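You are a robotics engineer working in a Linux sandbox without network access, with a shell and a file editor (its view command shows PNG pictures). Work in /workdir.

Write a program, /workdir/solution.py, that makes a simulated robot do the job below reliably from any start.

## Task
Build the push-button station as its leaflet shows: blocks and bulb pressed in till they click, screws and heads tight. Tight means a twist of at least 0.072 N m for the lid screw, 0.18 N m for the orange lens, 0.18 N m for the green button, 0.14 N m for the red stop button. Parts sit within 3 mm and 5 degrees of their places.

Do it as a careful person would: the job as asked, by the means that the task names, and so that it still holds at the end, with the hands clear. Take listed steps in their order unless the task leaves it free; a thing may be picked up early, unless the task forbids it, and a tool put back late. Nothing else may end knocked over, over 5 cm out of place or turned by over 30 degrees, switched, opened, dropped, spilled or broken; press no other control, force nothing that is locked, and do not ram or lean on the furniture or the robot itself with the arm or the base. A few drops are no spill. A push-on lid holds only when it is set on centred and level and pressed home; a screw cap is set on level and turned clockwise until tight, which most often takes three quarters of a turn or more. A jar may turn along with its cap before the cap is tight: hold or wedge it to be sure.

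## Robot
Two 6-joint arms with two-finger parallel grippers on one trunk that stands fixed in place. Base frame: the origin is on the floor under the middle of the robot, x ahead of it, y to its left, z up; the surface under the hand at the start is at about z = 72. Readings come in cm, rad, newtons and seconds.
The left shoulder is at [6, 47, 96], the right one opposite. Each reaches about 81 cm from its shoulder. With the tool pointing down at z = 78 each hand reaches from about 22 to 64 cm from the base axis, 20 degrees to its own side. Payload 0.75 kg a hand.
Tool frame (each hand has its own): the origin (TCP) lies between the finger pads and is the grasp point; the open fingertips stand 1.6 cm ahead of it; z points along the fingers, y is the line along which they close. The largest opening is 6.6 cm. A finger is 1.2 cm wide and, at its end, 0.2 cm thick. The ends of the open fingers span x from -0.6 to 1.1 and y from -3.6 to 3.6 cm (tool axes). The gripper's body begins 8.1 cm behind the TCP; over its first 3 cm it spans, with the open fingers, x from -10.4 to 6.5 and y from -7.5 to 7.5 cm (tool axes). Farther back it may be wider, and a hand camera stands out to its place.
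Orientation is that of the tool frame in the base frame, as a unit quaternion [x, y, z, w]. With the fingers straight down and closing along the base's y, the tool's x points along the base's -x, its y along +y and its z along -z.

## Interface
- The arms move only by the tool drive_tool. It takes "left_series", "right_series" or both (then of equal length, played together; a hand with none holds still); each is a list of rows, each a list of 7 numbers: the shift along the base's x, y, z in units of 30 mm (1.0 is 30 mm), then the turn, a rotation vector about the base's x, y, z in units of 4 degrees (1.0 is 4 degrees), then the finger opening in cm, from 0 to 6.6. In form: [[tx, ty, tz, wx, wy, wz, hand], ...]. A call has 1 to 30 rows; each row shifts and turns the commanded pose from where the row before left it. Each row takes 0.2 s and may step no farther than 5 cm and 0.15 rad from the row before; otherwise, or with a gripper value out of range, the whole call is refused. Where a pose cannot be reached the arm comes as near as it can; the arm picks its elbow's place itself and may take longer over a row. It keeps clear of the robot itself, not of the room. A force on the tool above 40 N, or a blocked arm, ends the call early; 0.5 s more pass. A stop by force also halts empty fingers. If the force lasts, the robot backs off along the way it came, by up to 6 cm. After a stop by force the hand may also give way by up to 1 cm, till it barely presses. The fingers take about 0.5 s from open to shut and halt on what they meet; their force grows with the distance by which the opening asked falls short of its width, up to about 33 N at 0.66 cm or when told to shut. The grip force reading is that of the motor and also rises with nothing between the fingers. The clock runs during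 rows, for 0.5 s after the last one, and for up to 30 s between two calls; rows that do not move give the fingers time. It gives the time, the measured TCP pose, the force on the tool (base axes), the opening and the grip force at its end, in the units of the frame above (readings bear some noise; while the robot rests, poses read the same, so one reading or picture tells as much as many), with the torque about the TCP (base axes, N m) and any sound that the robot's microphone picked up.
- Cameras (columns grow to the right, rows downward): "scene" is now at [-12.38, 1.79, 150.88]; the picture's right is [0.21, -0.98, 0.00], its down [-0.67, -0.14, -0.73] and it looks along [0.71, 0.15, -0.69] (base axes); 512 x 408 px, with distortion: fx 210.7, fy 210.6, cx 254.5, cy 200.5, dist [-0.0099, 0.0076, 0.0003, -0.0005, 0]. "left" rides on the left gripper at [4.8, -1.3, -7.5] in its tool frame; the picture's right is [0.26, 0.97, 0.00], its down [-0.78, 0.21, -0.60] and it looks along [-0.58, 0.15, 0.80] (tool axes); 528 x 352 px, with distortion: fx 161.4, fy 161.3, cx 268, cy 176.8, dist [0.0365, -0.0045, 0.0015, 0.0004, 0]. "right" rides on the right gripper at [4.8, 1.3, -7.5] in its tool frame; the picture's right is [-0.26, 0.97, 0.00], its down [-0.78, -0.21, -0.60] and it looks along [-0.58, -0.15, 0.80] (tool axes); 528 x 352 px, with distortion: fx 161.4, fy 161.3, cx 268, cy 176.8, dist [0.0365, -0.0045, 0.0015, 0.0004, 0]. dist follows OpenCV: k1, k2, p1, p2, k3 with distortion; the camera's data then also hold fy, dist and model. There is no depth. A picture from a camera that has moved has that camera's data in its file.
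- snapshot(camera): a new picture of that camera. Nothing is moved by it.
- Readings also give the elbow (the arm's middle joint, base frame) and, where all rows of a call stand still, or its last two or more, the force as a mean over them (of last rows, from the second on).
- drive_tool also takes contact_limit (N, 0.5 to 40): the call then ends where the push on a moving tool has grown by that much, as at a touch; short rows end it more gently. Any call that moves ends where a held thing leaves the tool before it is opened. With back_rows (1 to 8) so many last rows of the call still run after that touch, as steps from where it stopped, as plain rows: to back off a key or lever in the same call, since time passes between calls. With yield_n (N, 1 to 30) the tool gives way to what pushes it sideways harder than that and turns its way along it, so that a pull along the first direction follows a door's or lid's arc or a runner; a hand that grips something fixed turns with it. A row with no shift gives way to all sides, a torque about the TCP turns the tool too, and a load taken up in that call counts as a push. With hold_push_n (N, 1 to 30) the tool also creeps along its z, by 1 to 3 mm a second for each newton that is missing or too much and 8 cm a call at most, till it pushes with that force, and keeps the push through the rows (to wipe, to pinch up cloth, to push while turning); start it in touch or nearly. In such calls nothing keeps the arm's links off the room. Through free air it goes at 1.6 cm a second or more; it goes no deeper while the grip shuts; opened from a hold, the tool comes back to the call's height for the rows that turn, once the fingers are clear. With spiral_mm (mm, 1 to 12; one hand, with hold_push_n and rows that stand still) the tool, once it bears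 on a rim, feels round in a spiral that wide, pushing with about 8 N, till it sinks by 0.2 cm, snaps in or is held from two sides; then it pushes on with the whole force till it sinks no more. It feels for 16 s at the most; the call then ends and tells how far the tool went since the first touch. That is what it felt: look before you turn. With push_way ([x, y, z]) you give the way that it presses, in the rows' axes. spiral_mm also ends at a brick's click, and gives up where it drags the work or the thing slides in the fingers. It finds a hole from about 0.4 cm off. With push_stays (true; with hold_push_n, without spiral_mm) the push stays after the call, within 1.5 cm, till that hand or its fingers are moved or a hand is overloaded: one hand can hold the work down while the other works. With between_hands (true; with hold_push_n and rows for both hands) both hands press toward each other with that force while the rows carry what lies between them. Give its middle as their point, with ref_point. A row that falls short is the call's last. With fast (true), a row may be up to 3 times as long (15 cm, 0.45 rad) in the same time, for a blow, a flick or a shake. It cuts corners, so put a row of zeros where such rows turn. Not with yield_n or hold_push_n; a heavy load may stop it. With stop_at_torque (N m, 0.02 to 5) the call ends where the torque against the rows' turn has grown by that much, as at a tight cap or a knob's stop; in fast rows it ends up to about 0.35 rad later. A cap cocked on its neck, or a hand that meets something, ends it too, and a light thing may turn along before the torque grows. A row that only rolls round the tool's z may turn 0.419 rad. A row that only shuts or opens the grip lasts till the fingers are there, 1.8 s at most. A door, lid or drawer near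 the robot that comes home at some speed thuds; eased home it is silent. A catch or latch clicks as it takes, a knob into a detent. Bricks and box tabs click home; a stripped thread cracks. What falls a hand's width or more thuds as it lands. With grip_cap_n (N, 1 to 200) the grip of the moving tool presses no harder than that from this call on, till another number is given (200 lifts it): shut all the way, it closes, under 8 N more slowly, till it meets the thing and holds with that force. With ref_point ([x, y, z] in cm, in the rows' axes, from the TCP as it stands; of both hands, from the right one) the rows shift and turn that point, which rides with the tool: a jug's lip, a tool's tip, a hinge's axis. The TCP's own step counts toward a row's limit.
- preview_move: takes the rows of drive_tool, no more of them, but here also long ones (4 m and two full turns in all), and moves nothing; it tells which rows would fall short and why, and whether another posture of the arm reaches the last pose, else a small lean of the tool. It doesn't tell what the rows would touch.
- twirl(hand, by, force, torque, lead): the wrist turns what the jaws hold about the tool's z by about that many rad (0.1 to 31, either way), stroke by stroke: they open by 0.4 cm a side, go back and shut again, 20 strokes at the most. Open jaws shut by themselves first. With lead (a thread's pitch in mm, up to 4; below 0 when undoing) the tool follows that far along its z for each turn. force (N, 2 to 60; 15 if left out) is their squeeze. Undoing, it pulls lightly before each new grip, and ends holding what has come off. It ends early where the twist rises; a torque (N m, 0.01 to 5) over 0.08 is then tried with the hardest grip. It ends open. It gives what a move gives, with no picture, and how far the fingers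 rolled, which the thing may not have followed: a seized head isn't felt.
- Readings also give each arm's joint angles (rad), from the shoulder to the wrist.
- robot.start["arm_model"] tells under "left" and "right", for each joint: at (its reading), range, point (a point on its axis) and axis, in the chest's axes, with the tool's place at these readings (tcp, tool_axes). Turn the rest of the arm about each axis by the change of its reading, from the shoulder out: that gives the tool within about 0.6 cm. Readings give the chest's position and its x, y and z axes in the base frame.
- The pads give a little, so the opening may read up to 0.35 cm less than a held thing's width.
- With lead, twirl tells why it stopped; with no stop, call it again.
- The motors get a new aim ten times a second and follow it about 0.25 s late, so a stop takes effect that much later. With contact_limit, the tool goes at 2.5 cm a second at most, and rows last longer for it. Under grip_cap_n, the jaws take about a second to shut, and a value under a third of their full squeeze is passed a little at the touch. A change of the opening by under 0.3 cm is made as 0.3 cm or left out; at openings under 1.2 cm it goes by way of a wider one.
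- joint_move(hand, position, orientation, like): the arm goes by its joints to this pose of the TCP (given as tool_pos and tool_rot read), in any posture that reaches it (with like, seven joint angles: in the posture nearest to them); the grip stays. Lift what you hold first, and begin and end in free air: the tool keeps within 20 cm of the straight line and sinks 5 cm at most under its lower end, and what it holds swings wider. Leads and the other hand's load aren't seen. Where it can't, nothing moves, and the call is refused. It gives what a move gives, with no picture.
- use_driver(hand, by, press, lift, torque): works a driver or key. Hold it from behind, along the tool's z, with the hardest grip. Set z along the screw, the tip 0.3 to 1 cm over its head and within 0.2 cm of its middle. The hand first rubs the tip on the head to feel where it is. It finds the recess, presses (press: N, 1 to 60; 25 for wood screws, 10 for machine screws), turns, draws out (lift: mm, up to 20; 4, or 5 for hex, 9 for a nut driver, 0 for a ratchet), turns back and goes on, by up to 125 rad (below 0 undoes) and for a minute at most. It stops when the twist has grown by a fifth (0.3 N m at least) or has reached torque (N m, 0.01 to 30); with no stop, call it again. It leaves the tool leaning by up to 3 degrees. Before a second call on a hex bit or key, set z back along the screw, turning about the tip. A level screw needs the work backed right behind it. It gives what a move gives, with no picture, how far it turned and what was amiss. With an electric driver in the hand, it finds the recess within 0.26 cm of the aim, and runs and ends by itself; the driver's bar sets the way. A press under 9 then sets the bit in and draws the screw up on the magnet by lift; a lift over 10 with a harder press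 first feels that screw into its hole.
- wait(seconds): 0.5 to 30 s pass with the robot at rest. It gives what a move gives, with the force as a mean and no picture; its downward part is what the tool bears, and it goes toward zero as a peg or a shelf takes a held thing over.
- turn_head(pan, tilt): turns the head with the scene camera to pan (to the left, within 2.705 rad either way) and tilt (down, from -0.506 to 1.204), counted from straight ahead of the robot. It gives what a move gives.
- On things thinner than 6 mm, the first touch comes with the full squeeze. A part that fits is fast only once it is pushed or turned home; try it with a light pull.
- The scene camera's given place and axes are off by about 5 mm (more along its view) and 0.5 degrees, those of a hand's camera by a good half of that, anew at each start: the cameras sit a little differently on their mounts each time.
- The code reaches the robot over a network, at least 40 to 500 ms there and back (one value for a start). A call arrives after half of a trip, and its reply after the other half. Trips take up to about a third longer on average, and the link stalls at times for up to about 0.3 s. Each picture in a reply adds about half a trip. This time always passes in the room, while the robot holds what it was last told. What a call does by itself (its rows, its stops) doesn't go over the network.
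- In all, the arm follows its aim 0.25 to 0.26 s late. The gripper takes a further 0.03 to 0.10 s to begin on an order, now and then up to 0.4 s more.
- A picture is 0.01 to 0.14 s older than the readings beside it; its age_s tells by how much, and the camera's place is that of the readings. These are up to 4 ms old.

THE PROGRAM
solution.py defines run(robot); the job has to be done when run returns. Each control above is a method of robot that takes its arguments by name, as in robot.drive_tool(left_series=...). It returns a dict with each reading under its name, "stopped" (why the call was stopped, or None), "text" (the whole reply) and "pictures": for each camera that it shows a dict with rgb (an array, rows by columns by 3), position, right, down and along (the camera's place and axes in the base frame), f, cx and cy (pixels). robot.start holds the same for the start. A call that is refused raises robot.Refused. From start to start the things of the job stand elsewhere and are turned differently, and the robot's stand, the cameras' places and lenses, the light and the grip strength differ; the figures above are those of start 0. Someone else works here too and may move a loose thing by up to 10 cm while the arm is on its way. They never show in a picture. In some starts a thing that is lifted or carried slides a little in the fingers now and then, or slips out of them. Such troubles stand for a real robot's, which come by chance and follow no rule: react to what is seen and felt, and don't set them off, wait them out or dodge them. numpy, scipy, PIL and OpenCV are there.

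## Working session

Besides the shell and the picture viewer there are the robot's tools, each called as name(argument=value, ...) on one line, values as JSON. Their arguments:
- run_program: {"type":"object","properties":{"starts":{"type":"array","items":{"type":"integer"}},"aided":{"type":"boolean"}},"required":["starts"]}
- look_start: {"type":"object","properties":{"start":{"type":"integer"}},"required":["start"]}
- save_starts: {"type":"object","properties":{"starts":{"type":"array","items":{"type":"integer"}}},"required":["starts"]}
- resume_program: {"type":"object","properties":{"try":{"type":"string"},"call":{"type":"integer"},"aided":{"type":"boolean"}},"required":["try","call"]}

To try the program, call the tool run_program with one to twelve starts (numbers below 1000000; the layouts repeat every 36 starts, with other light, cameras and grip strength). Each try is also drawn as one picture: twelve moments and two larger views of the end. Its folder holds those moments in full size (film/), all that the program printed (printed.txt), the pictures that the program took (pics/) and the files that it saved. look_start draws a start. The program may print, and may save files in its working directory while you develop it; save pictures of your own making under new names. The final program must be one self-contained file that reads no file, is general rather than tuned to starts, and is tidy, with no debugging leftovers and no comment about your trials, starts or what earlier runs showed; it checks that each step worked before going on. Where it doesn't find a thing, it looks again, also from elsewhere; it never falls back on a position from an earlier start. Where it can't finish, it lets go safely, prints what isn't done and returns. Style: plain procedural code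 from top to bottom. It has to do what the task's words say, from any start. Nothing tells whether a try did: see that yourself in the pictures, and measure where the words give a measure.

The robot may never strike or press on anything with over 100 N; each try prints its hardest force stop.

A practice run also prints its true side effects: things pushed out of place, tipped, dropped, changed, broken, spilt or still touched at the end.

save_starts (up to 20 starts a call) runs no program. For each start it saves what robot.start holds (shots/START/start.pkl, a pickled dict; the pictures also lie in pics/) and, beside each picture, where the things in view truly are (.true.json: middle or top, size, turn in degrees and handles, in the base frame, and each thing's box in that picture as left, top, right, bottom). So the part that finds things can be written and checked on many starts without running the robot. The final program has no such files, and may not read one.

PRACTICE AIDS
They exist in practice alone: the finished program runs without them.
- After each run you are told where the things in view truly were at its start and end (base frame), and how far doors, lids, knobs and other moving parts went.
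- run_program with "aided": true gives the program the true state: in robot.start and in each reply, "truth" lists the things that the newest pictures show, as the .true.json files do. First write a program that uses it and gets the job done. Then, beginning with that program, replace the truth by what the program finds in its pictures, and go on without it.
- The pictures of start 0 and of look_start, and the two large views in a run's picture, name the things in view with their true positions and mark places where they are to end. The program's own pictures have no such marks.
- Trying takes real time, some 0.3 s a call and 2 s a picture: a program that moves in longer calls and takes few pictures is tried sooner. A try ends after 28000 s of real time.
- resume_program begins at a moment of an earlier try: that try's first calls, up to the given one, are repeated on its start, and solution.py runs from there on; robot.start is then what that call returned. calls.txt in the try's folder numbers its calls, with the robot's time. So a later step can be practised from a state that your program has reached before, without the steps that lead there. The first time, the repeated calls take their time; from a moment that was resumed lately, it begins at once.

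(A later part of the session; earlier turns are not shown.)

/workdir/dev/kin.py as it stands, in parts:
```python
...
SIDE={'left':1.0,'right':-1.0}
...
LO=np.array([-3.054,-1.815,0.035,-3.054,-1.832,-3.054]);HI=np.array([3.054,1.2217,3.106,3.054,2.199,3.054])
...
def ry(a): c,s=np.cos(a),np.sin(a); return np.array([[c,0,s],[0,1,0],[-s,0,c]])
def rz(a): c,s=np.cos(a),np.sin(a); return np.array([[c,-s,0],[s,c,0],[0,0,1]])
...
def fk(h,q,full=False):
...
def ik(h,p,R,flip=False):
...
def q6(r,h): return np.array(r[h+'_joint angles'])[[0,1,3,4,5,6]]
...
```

View /workdir/v/a.png

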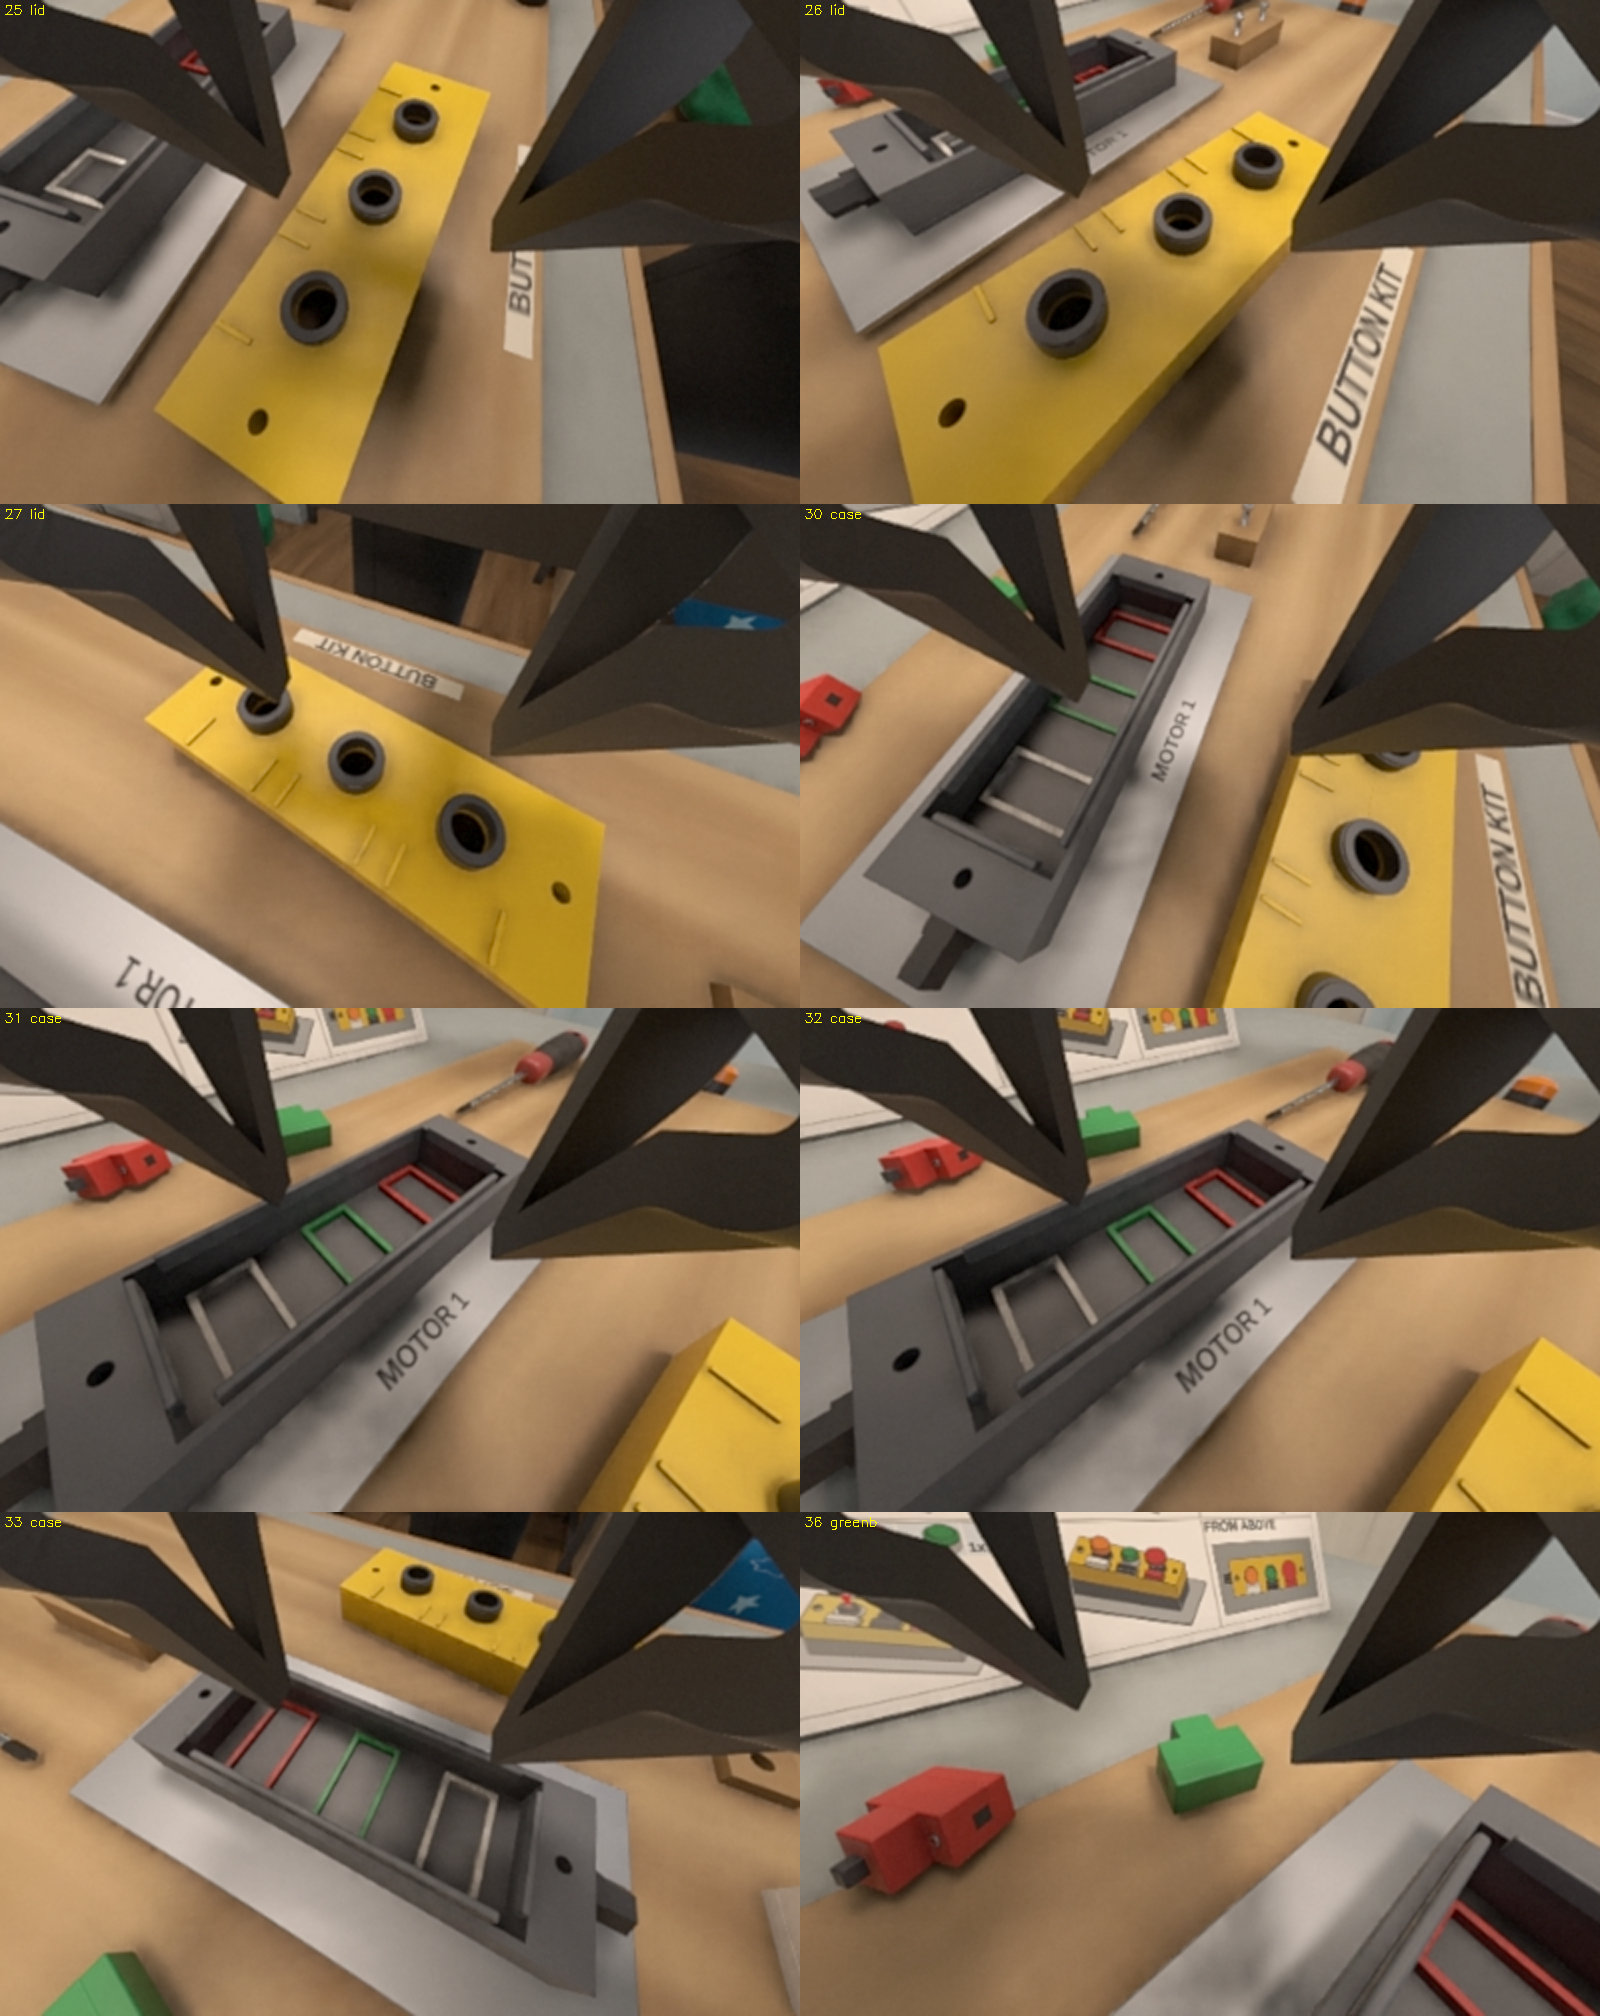

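View /workdir/v/b.png

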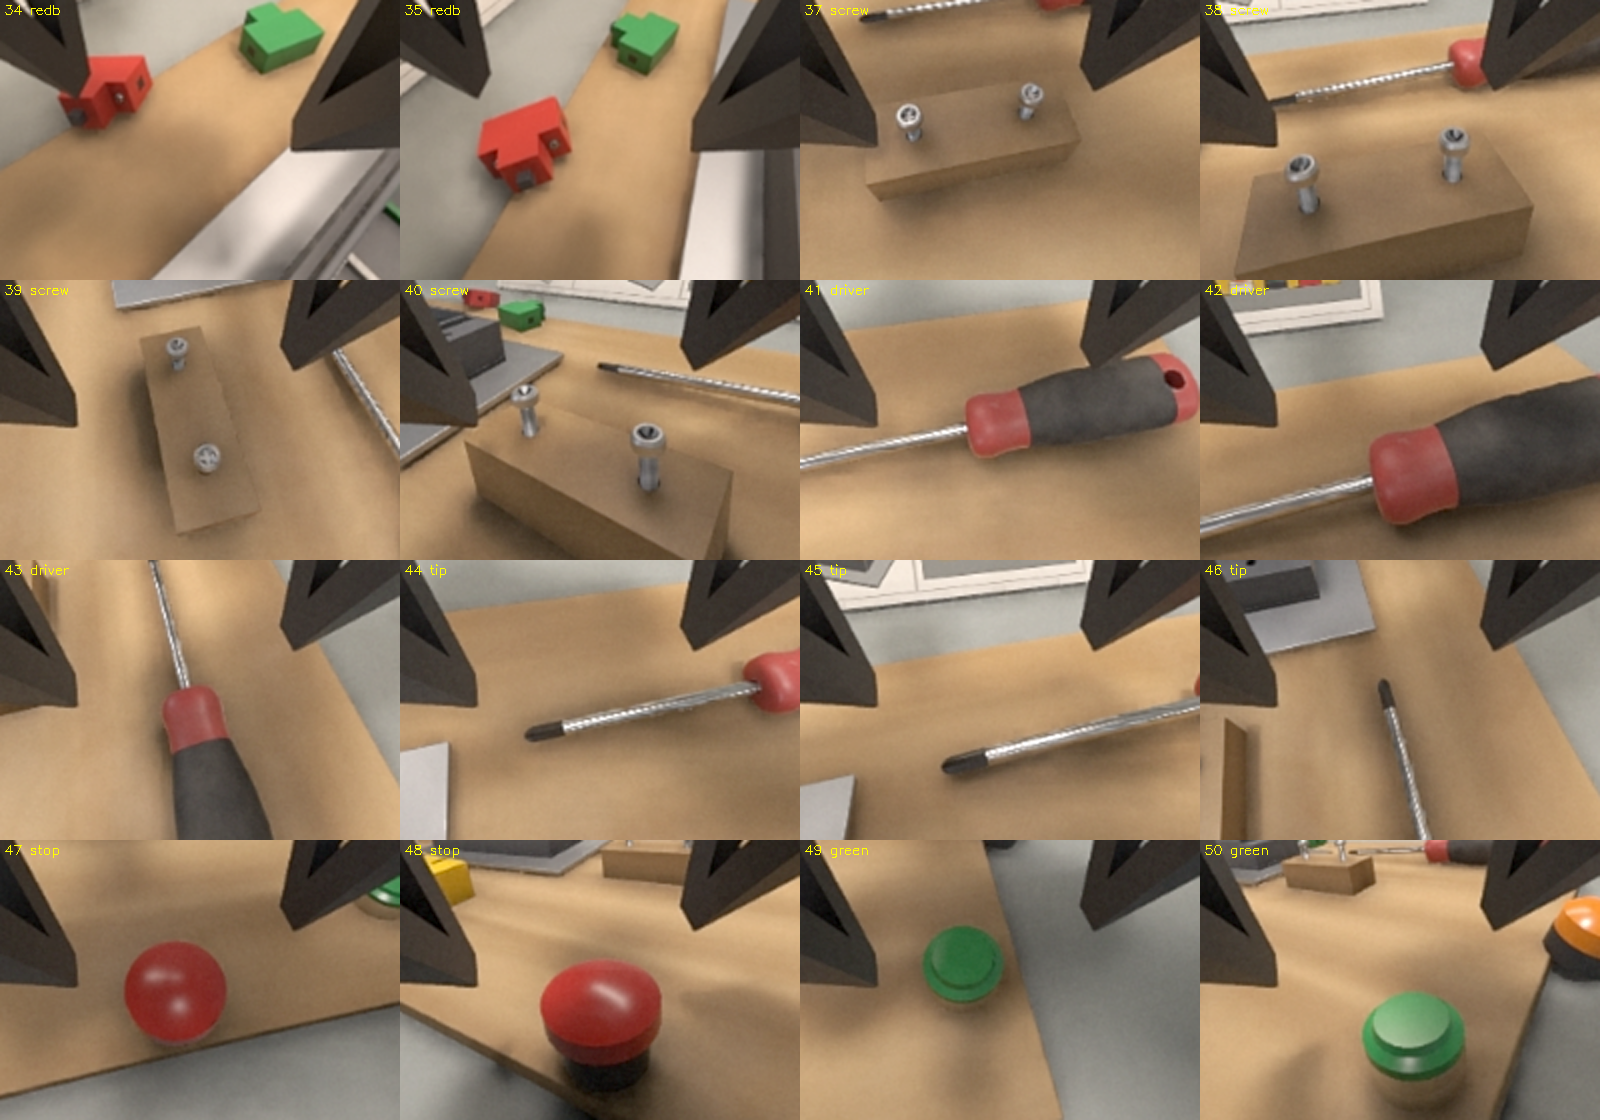

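```bash
cd /workdir; cat > dev/ex.py <<'E'
import numpy as np, pickle, time, sys
from scipy.spatial.transform import Rotation as Rot
from kin import *
np.set_printoptions(precision=3,suppress=True,linewidth=200)
DOWN=np.diag([-1.,1,-1])
def ori(yaw=0,tilt=0,roll=0):
    "yaw: azimuth the camera faces; tilt: fingers lean toward that azimuth"
    return rz(np.radians(yaw))@ry(-np.radians(tilt))@DOWN@rz(np.radians(roll))
def rv(R): return Rot.from_matrix(R).as_rotvec()
class X:
    def __init__(s,robot):
        s.robot=robot; s.r=robot.start; s.log=[]; s.moves=[]; s.g={h:6.6 for h in SIDE}
        if 'left_tool_pos' not in s.r: s.r=robot.wait(seconds=0.5)
        s.cmd={h:s.pose(h) for h in SIDE}
    def pose(s,h): return np.array(s.r[h+'_tool_pos']),fk(h,q6(s.r,h))[1]
    def q(s,h): return ik(h,*s.pose(h))
    def qc(s,h): return ik(h,*s.cmd[h])
    def note(s):
        return [l for l in s.r['text'].split('\n') if not l.startswith(('clock','left_','right_','chest','head pan','left joints','right joints'))]
    def path(s,h,poses,g=None,still=0,**kw):
        if g is not None: s.g[h]=g
        rows=[]
        for p,R in poses:
            p0,R0=s.cmd[h]
            rows.append(list((p-p0)/3)+list(np.degrees(rv(R@R0.T))/4)+[s.g[h]]); s.cmd[h]=(p,R)
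        rows+=[[0]*6+[s.g[h]]]*still
        for i in range(0,len(rows),30):
            s.r=s.robot.drive_tool(**{h+'_series':rows[i:i+30]},**kw)
            if s.note(): print('NOTE',s.note())
            if s.r['stopped']: print('STOP',s.r['stopped']); break
        s.moves.append(dict(h=h,cmd=s.cmd[h],r={k:v for k,v in s.r.items() if k not in('pictures','truth')},kw=kw))
        return s.r
    def goq(s,h,q,g=None,step=3.5,**kw):
        q0=s.qc(h); n=1
        while True:
            P=[fk(h,q0+(q-q0)*k/n) for k in range(n+1)]
            if all(np.linalg.norm(a[0]-b[0])<step and np.linalg.norm(rv(a[1]@b[1].T))<0.14 for a,b in zip(P,P[1:])): break
            n+=1
        return s.path(h,P[1:],g,**kw)
    def go(s,h,p,R,g=None,**kw):
        q=ik(h,p,R)
        if q is None or (q<LO).any() or (q>HI).any(): print('unreachable',h,np.round(p,1),q); return None
        return s.goq(h,q,g,**kw)
    def rel(s,h,d,g=None,step=3,**kw):
        d=np.array(d,float); n=int(max(1,np.ceil(np.linalg.norm(d)/step))); p,R=s.cmd[h]
        return s.path(h,[(p+d*k/n,R) for k in range(1,n+1)],g,**kw)
    def show(s,h,t=''):
        r=s.r; print(t,r['clock'],'cmd',s.cmd[h][0].round(2),'pos',r[h+'_tool_pos'],'F',r[h+'_wrist_force'],'M',r[h+'_moment'],'gap',r[h+'_finger_gap'],r[h+'_gripper_force'])
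    def snap(s,h,tag=''):
        r=s.robot.snapshot(camera=h); r=dict(r); r['state']={k:v for k,v in s.r.items() if k not in('pictures','truth')}; r['tag']=tag; r['cam']=h; s.log.append(r); return r
    def save(s): pickle.dump(s.log,open('log.pkl','wb')); pickle.dump(s.moves,open('moves.pkl','wb'))
E
cat > solution.py <<'E'
import sys; sys.path.insert(0,'/workdir/dev')
from ex import *
def run(robot):
    t0=time.time()
    x=X(robot)
    rng=np.random.default_rng(0)
    c=[t for t in robot.start['truth'] if t['name']=='station case'][0]['centre']
    x.go('right',[35,-30,100],ori())
    h='left'
    for p,R in (([48,8,88],ori(-45,20)),([35,25,85],ori(0,0))):
        x.go(h,p,R)
        x.path(h,[],still=3); x.path(h,[],still=10)
        q=x.qc(h)
        sc=np.array([1,1,1,2,2,2])
        for d in [0.003]*10+[-0.003]*14+[0.01]*4+[-0.01]*4+[0.03,-0.03,0.06,-0.06]:
            q=q+d*sc; x.goq(h,q)
    x.go(h,[c[0],c[1]+14,82],ori(-90,15),g=0)
    x.go(h,[c[0]+1.8,c[1]+11,77],ori(-90,15))
    for i in range(8):
        x.rel(h,[0,-0.7,0]); x.show(h)
    x.snap(h)
    x.rel(h,[0,6,0]); x.show(h)
    x.rel(h,[0,0,8]); x.show(h)
    x.snap(h)
    print(robot.preview_move(left_series=[[10,0,0,0,0,0,3]])['text'])
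    x.save(); print('real',t0,time.time()-t0)
E
```

```text
(no output)
```

run_program(starts=[7,8,2], aided=true)

```text
start 7: the program ran to its end; ended at 103 s after 94 calls; force stops 0; side effects: none; picture: runs/006_start7/film.png
truly, at the start (base frame, cm): station lid middle [33.0, 7.3, 74.8], turned 83.0 degrees; white legend plate middle [53.8, 38.9, 73.3], turned 160.0 degrees; black legend plate middle [42.6, 29.0, 73.3], turned -90.0 degrees; red legend plate middle [42.6, 35.5, 73.3], turned -90.0 degrees; white lamp block middle [43.3, 22.5, 74.5], turned -90.0 degrees; green switch block middle [55.7, 1.6, 73.8], turned 165.0 degrees; red switch block middle [58.0, 11.3, 73.8], turned 0.0 degrees; pilot bulb middle [31.0, 31.1, 73.5], turned -8.0 degrees; lid screw middle [42.3, -11.8, 74.9], turned -90.0 degrees; lid screw middle [42.3, -16.2, 74.9], turned -90.0 degrees; orange lens middle [38.7, -33.4, 73.8], turned -96.0 degrees; green button middle [30.1, -29.6, 73.8], turned 162.0 degrees; red stop button middle [26.5, -17.6, 74.3], turned -2.0 degrees; station case middle [45.3, 5.0, 74.8], turned -90.0 degrees; button kit board middle [41.3, 5.0, 73.6], turned -90.0 degrees; red screwdriver middle [50.3, -19.5, 74.4], turned 90.0 degrees
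truly, at the end (base frame, cm): station lid middle [33.0, 7.3, 74.8], turned 83.0 degrees; white legend plate middle [53.8, 38.9, 73.3], turned 160.0 degrees; black legend plate middle [42.6, 29.0, 73.3], turned -90.0 degrees; red legend plate middle [42.6, 35.5, 73.3], turned -90.0 degrees; white lamp block middle [43.3, 22.5, 74.5], turned -90.0 degrees; green switch block middle [55.7, 1.6, 73.8], turned 167.0 degrees; red switch block middle [58.0, 11.3, 73.8], turned 0.0 degrees; lid screw middle [42.3, -11.8, 74.9], turned -90.0 degrees; lid screw middle [42.3, -16.2, 74.9], turned -90.0 degrees; orange lens middle [38.7, -33.4, 73.8], turned -96.0 degrees; green button middle [30.1, -29.6, 73.8], turned 161.0 degrees; red stop button middle [26.5, -17.6, 74.3], turned -2.0 degrees; station case middle [45.4, 3.2, 74.8], turned -91.0 degrees; button kit board middle [41.3, 5.0, 73.6], turned -90.0 degrees; red screwdriver middle [50.3, -19.5, 74.4], turned 90.0 degrees; button station leaflet middle [75.6, -2.5, 85.3], turned -93.0 degrees
 92.7 cmd [47.1 15.3 77. ] pos [46.65, 15.81, 76.88] F [-3.6, 2.3, 1.1] M [0.01, 0.03, 0.04] gap 0.0 25.4
 93.7 cmd [47.1 14.6 77. ] pos [46.63, 15.07, 76.86] F [-2.7, 2.1, 0.8] M [-0.03, -0.06, -0.05] gap 0.0 25.8
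 94.6 cmd [47.1 13.9 77. ] pos [46.81, 14.81, 76.78] F [-4.1, 4.2, 2.1] M [-0.01, -0.02, -0.02] gap 0.0 25.7
 95.7 cmd [47.1 13.2 77. ] pos [47.01, 14.8, 76.58] F [-4.5, 6.4, 1.2] M [-0.03, 0.01, 0.01] gap 0.0 25.8
 96.6 cmd [47.1 12.5 77. ] pos [47.39, 14.55, 76.53] F [-4.5, 9.6, 2.4] M [-0.02, 0.0, -0.05] gap 0.0 25.9
 97.6 cmd [47.1 11.8 77. ] pos [47.65, 14.04, 76.55] F [-3.5, 7.9, 2.9] M [-0.09, -0.04, -0.1] gap 0.0 25.6
 98.5 cmd [47.1 11.1 77. ] pos [47.81, 13.48, 76.61] F [-2.2, 8.5, 1.7] M [0.01, -0.01, -0.03] gap 0.0 25.8
 99.5 cmd [47.1 10.4 77. ] pos [47.97, 12.88, 76.63] F [-2.7, 9.9, 3.6] M [0.03, 0.06, -0.07] gap 0.0 25.8
 101.0 cmd [47.1 16.4 77. ] pos [46.62, 16.67, 75.9] F [2.8, -2.1, -1.6] M [-0.01, 0.03, 0.03] gap 0.0 26.2
 102.4 cmd [47.1 16.4 85. ] pos [46.38, 16.83, 83.54] F [-0.4, 0.0, -1.4] M [-0.02, 0.0, -0.06] gap 0.0 26.3
left hand would fall short: row 1 (row 1: joint 2 at its end (1 is at the shoulder); short by 17.1 cm and 0.0 rad; no clear posture reaches the last pose from here)
real 1798955888.7498791 70.94076585769653

start 8: the program ran to its end; ended at 84 s after 94 calls; force stops 0; side effects: none; picture: runs/006_start8/film.png
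truly, at the start (base frame, cm): station lid middle [33.8, 5.0, 74.8], turned -90.0 degrees; white legend plate middle [49.6, 41.8, 73.3], turned 98.0 degrees; black legend plate middle [30.0, 23.5, 73.3], turned -87.0 degrees; red legend plate middle [42.6, 35.5, 73.3], turned -90.0 degrees; white lamp block middle [30.4, 35.4, 73.8], turned 24.0 degrees; green switch block middle [57.6, 22.5, 73.8], turned -1.0 degrees; red switch block middle [59.1, 13.0, 73.4], turned 10.0 degrees; pilot bulb middle [36.5, 43.2, 72.6], turned 91.0 degrees; lid screw middle [42.3, -11.8, 74.9], turned -90.0 degrees; lid screw middle [42.3, -16.2, 74.9], turned -90.0 degrees; orange lens middle [30.6, -18.5, 74.2], turned 149.0 degrees; green button middle [34.2, -8.5, 73.8], turned 113.0 degrees; red stop button middle [27.1, -24.5, 74.3], turned 75.0 degrees; station case middle [45.3, 5.0, 74.8], turned -90.0 degrees; button kit board middle [41.3, 5.0, 73.6], turned -90.0 degrees; red screwdriver middle [50.3, -19.5, 74.4], turned 90.0 degrees
truly, at the end (base frame, cm): station lid middle [33.8, 5.0, 74.8], turned -90.0 degrees; white legend plate middle [49.6, 41.8, 73.3], turned 98.0 degrees; black legend plate middle [30.0, 23.5, 73.3], turned -88.0 degrees; red legend plate middle [42.6, 35.5, 73.3], turned -90.0 degrees; white lamp block middle [30.4, 35.4, 73.8], turned 24.0 degrees; green switch block middle [57.6, 22.5, 73.8], turned -1.0 degrees; red switch block middle [59.1, 13.0, 73.4], turned 10.0 degrees; lid screw middle [42.3, -11.8, 74.9], turned -90.0 degrees; lid screw middle [42.3, -16.2, 74.9], turned -90.0 degrees; orange lens middle [30.6, -18.5, 74.2], turned 149.0 degrees; green button middle [34.2, -8.5, 73.8], turned 113.0 degrees; red stop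 button middle [27.1, -24.5, 74.3], turned 75.0 degrees; station case middle [45.3, 3.4, 74.8], turned -91.0 degrees; button kit board middle [41.3, 5.0, 73.6], turned -90.0 degrees; red screwdriver middle [50.3, -19.5, 74.4], turned 90.0 degrees; button station leaflet middle [76.0, 2.6, 85.3], turned -89.0 degrees
 76.2 cmd [47.1 15.3 77. ] pos [46.82, 15.8, 77.03] F [-2.8, 1.0, 0.4] M [-0.04, -0.05, -0.02] gap 0.0 25.7
 77.0 cmd [47.1 14.6 77. ] pos [46.75, 15.17, 76.91] F [-2.5, 1.2, -0.3] M [-0.05, -0.01, -0.03] gap 0.0 25.1
 77.7 cmd [47.1 13.9 77. ] pos [46.84, 14.53, 76.97] F [-2.4, 1.3, 0.5] M [-0.04, -0.02, -0.02] gap 0.0 25.5
 78.5 cmd [47.1 13.2 77. ] pos [47.03, 14.5, 76.75] F [-3.4, 5.7, 1.0] M [0.03, -0.01, 0.02] gap 0.0 25.9
 79.2 cmd [47.1 12.5 77. ] pos [47.29, 14.41, 76.63] F [-4.2, 8.4, 2.3] M [-0.06, -0.01, -0.01] gap 0.0 25.6
 80.0 cmd [47.1 11.8 77. ] pos [47.56, 13.96, 76.65] F [-3.8, 8.4, 1.1] M [0.0, -0.01, -0.02] gap 0.0 25.8
 80.8 cmd [47.1 11.1 77. ] pos [47.73, 13.45, 76.68] F [-2.8, 7.9, 2.4] M [0.05, -0.03, -0.03] gap 0.0 25.7
 81.5 cmd [47.1 10.4 77. ] pos [47.88, 12.78, 76.68] F [-1.9, 7.6, 1.1] M [0.08, 0.0, -0.01] gap 0.0 26.2
 82.5 cmd [47.1 16.4 77. ] pos [46.46, 16.67, 75.95] F [2.5, -1.4, -1.5] M [0.0, 0.03, 0.0] gap 0.0 25.6
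 83.7 cmd [47.1 16.4 85. ] pos [46.38, 16.7, 83.53] F [0.3, -0.2, -1.6] M [-0.04, 0.02, -0.02] gap 0.0 25.9
left hand would fall short: row 1 (row 1: joint 2 at its end (1 is at the shoulder); short by 16.9 cm and 0.0 rad; no clear posture reaches the last pose from here)
real 1798955888.7682652 58.6359760761261

start 2: the program ran to its end; ended at 87 s after 94 calls; force stops 0; side effects: none; picture: runs/006_start2/film.png
truly, at the start (base frame, cm): station lid middle [33.8, 5.0, 74.8], turned -90.0 degrees; white legend plate middle [47.4, 46.8, 72.4], turned -68.0 degrees; black legend plate middle [26.3, 13.9, 73.3], turned 34.0 degrees; red legend plate middle [54.6, 42.7, 73.3], turned -164.0 degrees; white lamp block middle [37.3, 43.7, 73.4], turned 76.0 degrees; green switch block middle [55.4, 19.2, 73.8], turned 148.0 degrees; red switch block middle [56.2, 0.9, 73.8], turned -17.0 degrees; pilot bulb middle [31.7, 31.2, 73.5], turned -47.0 degrees; lid screw middle [42.3, -11.8, 74.9], turned -90.0 degrees; lid screw middle [42.3, -16.2, 74.9], turned -90.0 degrees; orange lens middle [27.2, -21.3, 74.2], turned -169.0 degrees; green button middle [37.0, -36.8, 72.9], turned -167.0 degrees; red stop button middle [28.5, -12.3, 74.3], turned 45.0 degrees; red screwdriver middle [50.3, -19.5, 74.4], turned 90.0 degrees; button kit board middle [41.3, 5.0, 73.6], turned -90.0 degrees; station case middle [45.3, 5.0, 74.8], turned -90.0 degrees
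truly, at the end (base frame, cm): station lid middle [33.8, 5.0, 74.8], turned -90.0 degrees; white legend plate middle [47.4, 46.8, 72.4], turned -68.0 degrees; black legend plate middle [26.3, 13.9, 73.3], turned 34.0 degrees; red legend plate middle [54.6, 42.7, 73.3], turned -164.0 degrees; white lamp block middle [37.3, 43.7, 73.4], turned 76.0 degrees; green switch block middle [55.4, 19.2, 73.8], turned 150.0 degrees; red switch block middle [56.2, 0.9, 73.8], turned -18.0 degrees; pilot bulb middle [31.7, 31.0, 73.5], turned -96.0 degrees; lid screw middle [42.3, -11.8, 74.9], turned -90.0 degrees; lid screw middle [42.3, -16.2, 74.9], turned -90.0 degrees; orange lens middle [27.2, -21.3, 74.2], turned -169.0 degrees; green button middle [37.0, -36.8, 72.9], turned -167.0 degrees; red stop button middle [28.5, -12.3, 74.3], turned 45.0 degrees; station case middle [45.2, 3.7, 74.8], turned -91.0 degrees; button kit board middle [41.3, 5.0, 73.6], turned -90.0 degrees; button station leaflet middle [74.9, 16.5, 85.3], turned -102.0 degrees
 78.7 cmd [47.1 15.3 77. ] pos [46.88, 15.9, 76.92] F [-1.9, 2.0, 0.0] M [-0.01, -0.06, -0.01] gap 0.0 23.9
 79.5 cmd [47.1 14.6 77. ] pos [46.87, 15.31, 76.89] F [-2.3, 1.5, 1.0] M [-0.02, -0.03, -0.03] gap 0.0 23.9
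 80.3 cmd [47.1 13.9 77. ] pos [46.85, 14.49, 76.94] F [-1.8, 1.6, 0.7] M [0.0, -0.05, 0.01] gap 0.0 24.0
 81.1 cmd [47.1 13.2 77. ] pos [47.22, 14.47, 76.83] F [-3.5, 6.3, 2.6] M [0.02, -0.03, -0.01] gap 0.0 23.6
 81.8 cmd [47.1 12.5 77. ] pos [47.7, 14.46, 76.85] F [-1.9, 9.3, 3.6] M [0.05, -0.04, -0.04] gap 0.0 23.6
 82.6 cmd [47.1 11.8 77. ] pos [48.18, 14.27, 76.83] F [-3.1, 9.8, 4.5] M [0.03, -0.01, -0.01] gap 0.0 23.7
 83.4 cmd [47.1 11.1 77. ] pos [48.4, 13.75, 76.83] F [-0.8, 7.7, 2.5] M [0.13, -0.03, -0.04] gap 0.0 23.2
 84.2 cmd [47.1 10.4 77. ] pos [48.4, 13.14, 76.82] F [-1.8, 7.9, 3.7] M [-0.16, -0.01, -0.05] gap 0.0 23.7
 85.3 cmd [47.1 16.4 77. ] pos [46.61, 16.71, 75.87] F [3.0, -2.0, -2.0] M [0.0, 0.03, 0.01] gap 0.0 24.1
 86.5 cmd [47.1 16.4 85. ] pos [46.48, 16.78, 83.68] F [0.1, -0.3, -0.5] M [-0.03, -0.04, -0.02] gap 0.0 23.6
left hand would fall short: row 1 (row 1: joint 2 at its end (1 is at the shoulder); short by 17.0 cm and 0.0 rad; no clear posture reaches the last pose from here)
real 1798955888.9491858 59.01356506347656
```

```bash
cd /workdir; cat > dev/a1.py <<'E'
import sys; sys.path.insert(0,'/workdir/dev')
from ex import *
def qest(r,h):
    q=q6(r,h).copy(); q0=q.copy()
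    Rm=Rot.from_quat(r[h+'_tool_rot']).as_matrix()
    for _ in range(2):
        p,R=fk(h,q); J=jac(h,q)
        A=np.vstack([J[:3]/0.012,J[3:]/0.0007,np.eye(6)/0.0005]); b=np.r_[(np.array(r[h+'_tool_pos'])-p)/0.012,rv(Rm@R.T)/0.0007,(q0-q)/0.0005]
        q=q+np.linalg.lstsq(A,b,rcond=None)[0]
    return q
def tau(r,h):
    J=jac(h,q6(r,h)).copy(); J[:3]/=100
    return J.T@np.r_[r[h+'_wrist_force'],r[h+'_moment']]
if __name__=='__main__':
  for run in sys.argv[1:]:
    M=pickle.load(open(f'runs/{run}/moves.pkl','rb'))
    prev=None;E=[];T=[]
    for k,m in enumerate(M):
        h=m['h']
        if h!='left': continue
        qc=ik(h,*m['cmd']); q=qest(m['r'],h)
        if prev is not None and run==sys.argv[1] and (k<42 or k>79): print(k,f'{(qc-prev)[0]*1000:6.0f}',np.round((qc-q)*1000,1),np.round(tau(m['r'],h),2))
        prev=qc;E.append(qc-q);T.append(tau(m['r'],h))
    E=np.array(E);T=np.array(T)
    for j in range(6):
        c=np.polyfit(E[:,j],T[:,j],1); print(j,c,np.std(T[:,j]-np.polyval(c,E[:,j])))
E
python3 dev/a1.py 006_start7 006_start8 006_start2
```

```text
2      0 [ 10.9   9.4 -26.8 -21.3   2.4  16. ] [-0.27  0.09  0.9  -0.05  0.64  0.04]
3      0 [ 10.9   9.4 -26.8 -21.3   2.4  16. ] [ 0.13  0.29  1.16 -0.02  0.8  -0.02]
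4      3 [ 11.1   7.9 -22.7 -17.    3.9  22.6] [-0.07  0.48  1.23 -0.11  0.73 -0.07]
5      3 [ 12.7   9.  -19.6 -25.5   9.5  26.2] [ 0.01  0.03  0.52 -0.06  0.35 -0.06]
6      3 [ 12.6   7.5 -18.  -21.5   3.6  31.2] [-0.34  0.03  0.77 -0.16  0.54 -0.04]
7      3 [ 12.3   8.4 -15.1 -21.9   5.7  28.2] [-0.38 -0.13  0.09 -0.15  0.09 -0.01]
8      3 [  9.5   7.4 -11.8 -16.    6.5  20.6] [-0.2  -0.7  -0.32 -0.08 -0.   -0.04]
9      3 [ 10.8   3.6  -9.  -16.4   3.1  20. ] [ 0.2   0.08  0.4  -0.03  0.27 -0.06]
10      3 [ 10.1   6.8 -11.2 -19.5   9.   25.4] [ 0.43  0.05  0.23  0.1   0.14 -0.04]
11      3 [ 11.7   5.8  -8.7 -20.7   5.4  22.2] [-0.49 -0.72 -0.38 -0.15 -0.05 -0.02]
12      3 [ 10.1   7.6  -9.9 -18.3   7.8  21.2] [ 0.71 -0.28 -0.01  0.13  0.09 -0.06]
13      3 [ 10.    9.2 -13.6 -15.6   8.9  22.5] [ 0.13 -0.34 -0.08 -0.03  0.06 -0.09]
14     -3 [  6.9   3.5 -17.2 -18.2  -0.4  11.1] [0.06 0.05 0.57 0.02 0.42 0.02]
15     -3 [  3.7   0.1 -18.7 -19.6   0.2   8.4] [-0.17  0.64  0.85 -0.03  0.43  0.03]
16     -3 [  2.3  -2.7 -21.2 -25.3   4.7  13.4] [ 0.1  -0.08 -0.02  0.04  0.03  0.02]
17     -3 [  0.8  -5.8 -21.2 -18.9   2.5  12. ] [0.07 0.33 0.81 0.05 0.48 0.05]
18     -3 [  3.3  -9.1 -19.4 -24.1  -2.1  11.4] [ 0.07  0.48  0.68 -0.02  0.36 -0.  ]
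19     -3 [  2.7 -12.  -22.4 -27.1   2.7  16.2] [0.53 0.62 0.61 0.15 0.25 0.04]
20     -3 [  1.9 -14.8 -24.7 -21.7   2.3  15.2] [-0.03  0.55  0.65  0.01  0.3   0.03]
21     -3 [  2.7 -17.8 -20.7 -23.2   0.6  11.3] [0.09 0.   0.1  0.04 0.09 0.02]
22     -3 [  1.3 -20.4 -22.8 -22.6   3.8  13.1] [ 0.55  0.85  0.33  0.2  -0.02  0.06]
23     -3 [  2.1 -20.3 -24.7 -26.4   2.9  18.5] [0.24 0.99 0.65 0.12 0.16 0.05]
24     -3 [  2.2 -22.1 -19.8 -25.8   2.4  14. ] [ 0.3   0.98  0.4   0.09 -0.01  0.04]
25     -3 [  3.  -23.3 -19.9 -30.2   0.2  18.6] [-0.07  0.84  0.4   0.02  0.04  0.05]
26     -3 [  1.  -21.1 -21.9 -23.6   6.2  12.8] [-0.27  0.8   0.35 -0.05  0.03  0.01]
27     -3 [  2.2 -23.9 -19.6 -28.1   0.   18.4] [-0.26  1.12  0.94 -0.02  0.35  0.07]
28     10 [ 11.  -12.8 -10.1 -16.7   8.1  23.7] [ 0.37 -0.31 -0.81  0.03 -0.51 -0.07]
29     10 [ 10.8  -2.6  -6.4 -19.7  11.   23.9] [ 0.27 -0.08 -0.57  0.03 -0.39 -0.04]
30     10 [ 12.1   4.2  -3.6 -17.3   7.1  24.1] [ 0.05 -0.68 -0.47  0.01 -0.14 -0.02]
31     10 [ 10.5   9.2 -13.1 -16.2  13.5  20.4] [ 0.76 -0.66 -0.38  0.17 -0.03 -0.06]
32    -10 [  1.7  -3.2 -23.4 -22.3   0.6  12.9] [0.   0.15 0.63 0.02 0.44 0.  ]
33    -10 [  6.4 -13.5 -22.2 -26.5  -0.2  20.2] [-0.12  0.59  0.6  -0.04  0.27 -0.  ]
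34    -10 [  3.3 -21.6 -25.2 -29.2   6.   19.7] [-0.08  0.97  0.7   0.06  0.2   0.05]
35    -10 [  3.9 -21.8 -25.3 -28.1   8.4  11.4] [0.13 0.85 0.51 0.06 0.13 0.04]
36     30 [  7.7   8.1  -9.  -13.3  11.   19.3] [ 0.06 -0.32 -0.14 -0.05 -0.   -0.04]
37    -30 [  6.2 -21.  -26.3 -35.2   3.8  18.6] [-0.4   0.7   0.58 -0.07  0.2   0.03]
38     60 [  8.1  13.1 -15.2 -12.   15.1  19.9] [-0.13 -0.74 -0.47 -0.07 -0.1  -0.03]
39    -60 [  4.7 -22.3 -24.8 -31.3   4.1  18.4] [-0.05  0.63  0.57 -0.01  0.24  0.03]
40    -82 [-3.5 -2.9 -2.1 -1.9  5.1  7.9] [ 0.   -0.14 -0.73 -0.07 -0.43 -0.06]
41      0 [-3.4 -1.5 -4.2 -3.3  4.7  7.5] [-0.01  0.11 -0.48 -0.06 -0.37 -0.06]
80     35 [ 13.3   1.7  -8.4 -28.1 -32.7  33.3] [-0.4   0.21  0.87 -0.26  0.52 -0.04]
81     12 [ 15.    0.1  -7.8 -33.3 -27.1  34.1] [ 0.15  0.29  1.33 -0.06  0.84  0.05]
82     12 [ 14.2  -0.1  -8.7 -34.8 -24.9  34.2] [ 0.06  0.17  0.98 -0.15  0.59 -0.07]
83     12 [ 21.7  -0.7  -9.6 -29.9 -28.9  35.6] [-0.37 -0.    1.52 -0.28  1.02 -0.02]
84     12 [ 33.2  -0.4 -15.8 -23.9 -31.   33. ] [-1.18  0.78  2.33 -0.54  1.29  0.01]
85     11 [ 42.5  -1.3 -15.2 -20.2 -29.2  30.3] [-2.46  0.48  2.62 -0.98  1.52 -0.05]
86     11 [ 46.9  -1.3 -14.2 -17.9 -27.1  31.4] [-2.03 -0.21  1.75 -0.77  1.17 -0.11]
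87     11 [ 49.8   0.3 -14.8 -15.7 -27.1  30.2] [-2.79  0.37  1.87 -1.    1.06 -0.03]
88     11 [ 52.4   0.5 -13.7 -15.  -27.3  31.9] [-3.17 -0.36  1.82 -1.08  1.33 -0.05]
89    -99 [  8.5 -28.9  12.5 -23.4 -29.4  16.7] [-0.03  0.13 -0.89  0.13 -0.63  0.04]
90      0 [ 10.  -28.7  -2.7 -27.2 -25.8  25.5] [ 0.18  0.73  0.5  -0.05  0.09 -0.06]
0 [-43.009   0.165] 0.37663940167220394
1 [-24.902   0.185] 0.34934604664558466
2 [-46.652  -0.404] 0.6284965096059805
3 [ 2.614 -0.008] 0.22796634727812085
4 [-23.237   0.152] 0.31592038308489107
5 [-1.462  0.013] 0.04379987772551073
0 [-39.539   0.07 ] 0.3347408952097173
1 [-22.384   0.212] 0.2976401023372561
2 [-12.068  -0.017] 0.6359071520865467
3 [-0.932 -0.045] 0.20841011933006168
4 [-18.666   0.095] 0.2992591233365057
5 [-1.01   0.011] 0.034236780346784505
0 [-48.338   0.189] 0.40432664307815097
1 [-17.53    0.119] 0.37428641889732067
2 [-13.302   0.007] 0.5160906674409661
3 [-6.055 -0.133] 0.2339792962037671
4 [-16.168   0.012] 0.27355891899714485
5 [-2.136  0.028] 0.038996852287300744
```

```bash
cd /workdir; python3 -c "
import pickle,cv2,numpy as np,json
ims=[]
for s in range(0,24):
    d=pickle.load(open(f'shots/{s}/start.pkl','rb'))
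    c='left' if s%2 else 'right'
    im=d['pictures'][c]['rgb'][...,::-1][::-1,::-1]
    ims.append(cv2.resize(im[170:300,170:366],None,fx=2,fy=2,interpolation=cv2.INTER_NEAREST))
cv2.imwrite('v/a.png',np.vstack([np.hstack(ims[i*4:i*4+4]) for i in range(6)]))
for s in range(40):
    d=pickle.load(open(f'shots/{s}/start.pkl','rb'))
    print(s,[(p['f'],p['cx'],p['cy']) for p in d['pictures'].values()],d['left_tool_pos'],d['right_tool_pos'],d['left_tool_rot']) if s%5==0 else None
"
```

```text
0 [(210.7, 254.5, 200.5), (161.4, 268.0, 176.8), (161.4, 268.0, 176.8)] [33.08, 12.4, 105.06] [27.74, -7.94, 106.4] [0.003, 1.0, 0.008, -0.007]
5 [(263.5, 254.5, 200.5), (161.4, 268.0, 176.8), (161.4, 268.0, 176.8)] [34.16, 8.93, 100.59] [40.8, -23.96, 102.72] [0.002, 1.0, 0.009, -0.008]
10 [(230.3, 254.5, 200.5), (161.4, 268.0, 176.8), (161.4, 268.0, 176.8)] [32.71, 13.35, 102.18] [32.17, -14.59, 99.89] [0.002, 1.0, 0.009, -0.008]
15 [(219.0, 254.5, 200.5), (161.4, 268.0, 176.8), (161.4, 268.0, 176.8)] [33.84, 24.56, 103.74] [34.36, -7.61, 100.49] [0.002, 1.0, 0.008, -0.009]
20 [(265.4, 254.5, 200.5), (161.4, 268.0, 176.8), (161.4, 268.0, 176.8)] [41.21, 28.83, 102.36] [34.82, -4.96, 102.46] [0.001, 1.0, 0.005, -0.009]
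25 [(211.9, 254.5, 200.5), (161.4, 268.0, 176.8), (161.4, 268.0, 176.8)] [39.2, 24.15, 102.32] [34.03, -9.2, 101.54] [0.002, 1.0, 0.006, -0.009]
30 [(233.8, 254.5, 200.5), (161.4, 268.0, 176.8), (161.4, 268.0, 176.8)] [26.14, 12.5, 106.85] [33.28, -11.63, 102.98] [0.002, 1.0, 0.009, -0.006]
35 [(204.4, 254.5, 200.5), (161.4, 268.0, 176.8), (161.4, 268.0, 176.8)] [36.89, 19.61, 97.57] [31.38, -16.28, 104.55] [0.001, 1.0, 0.008, -0.009]
```

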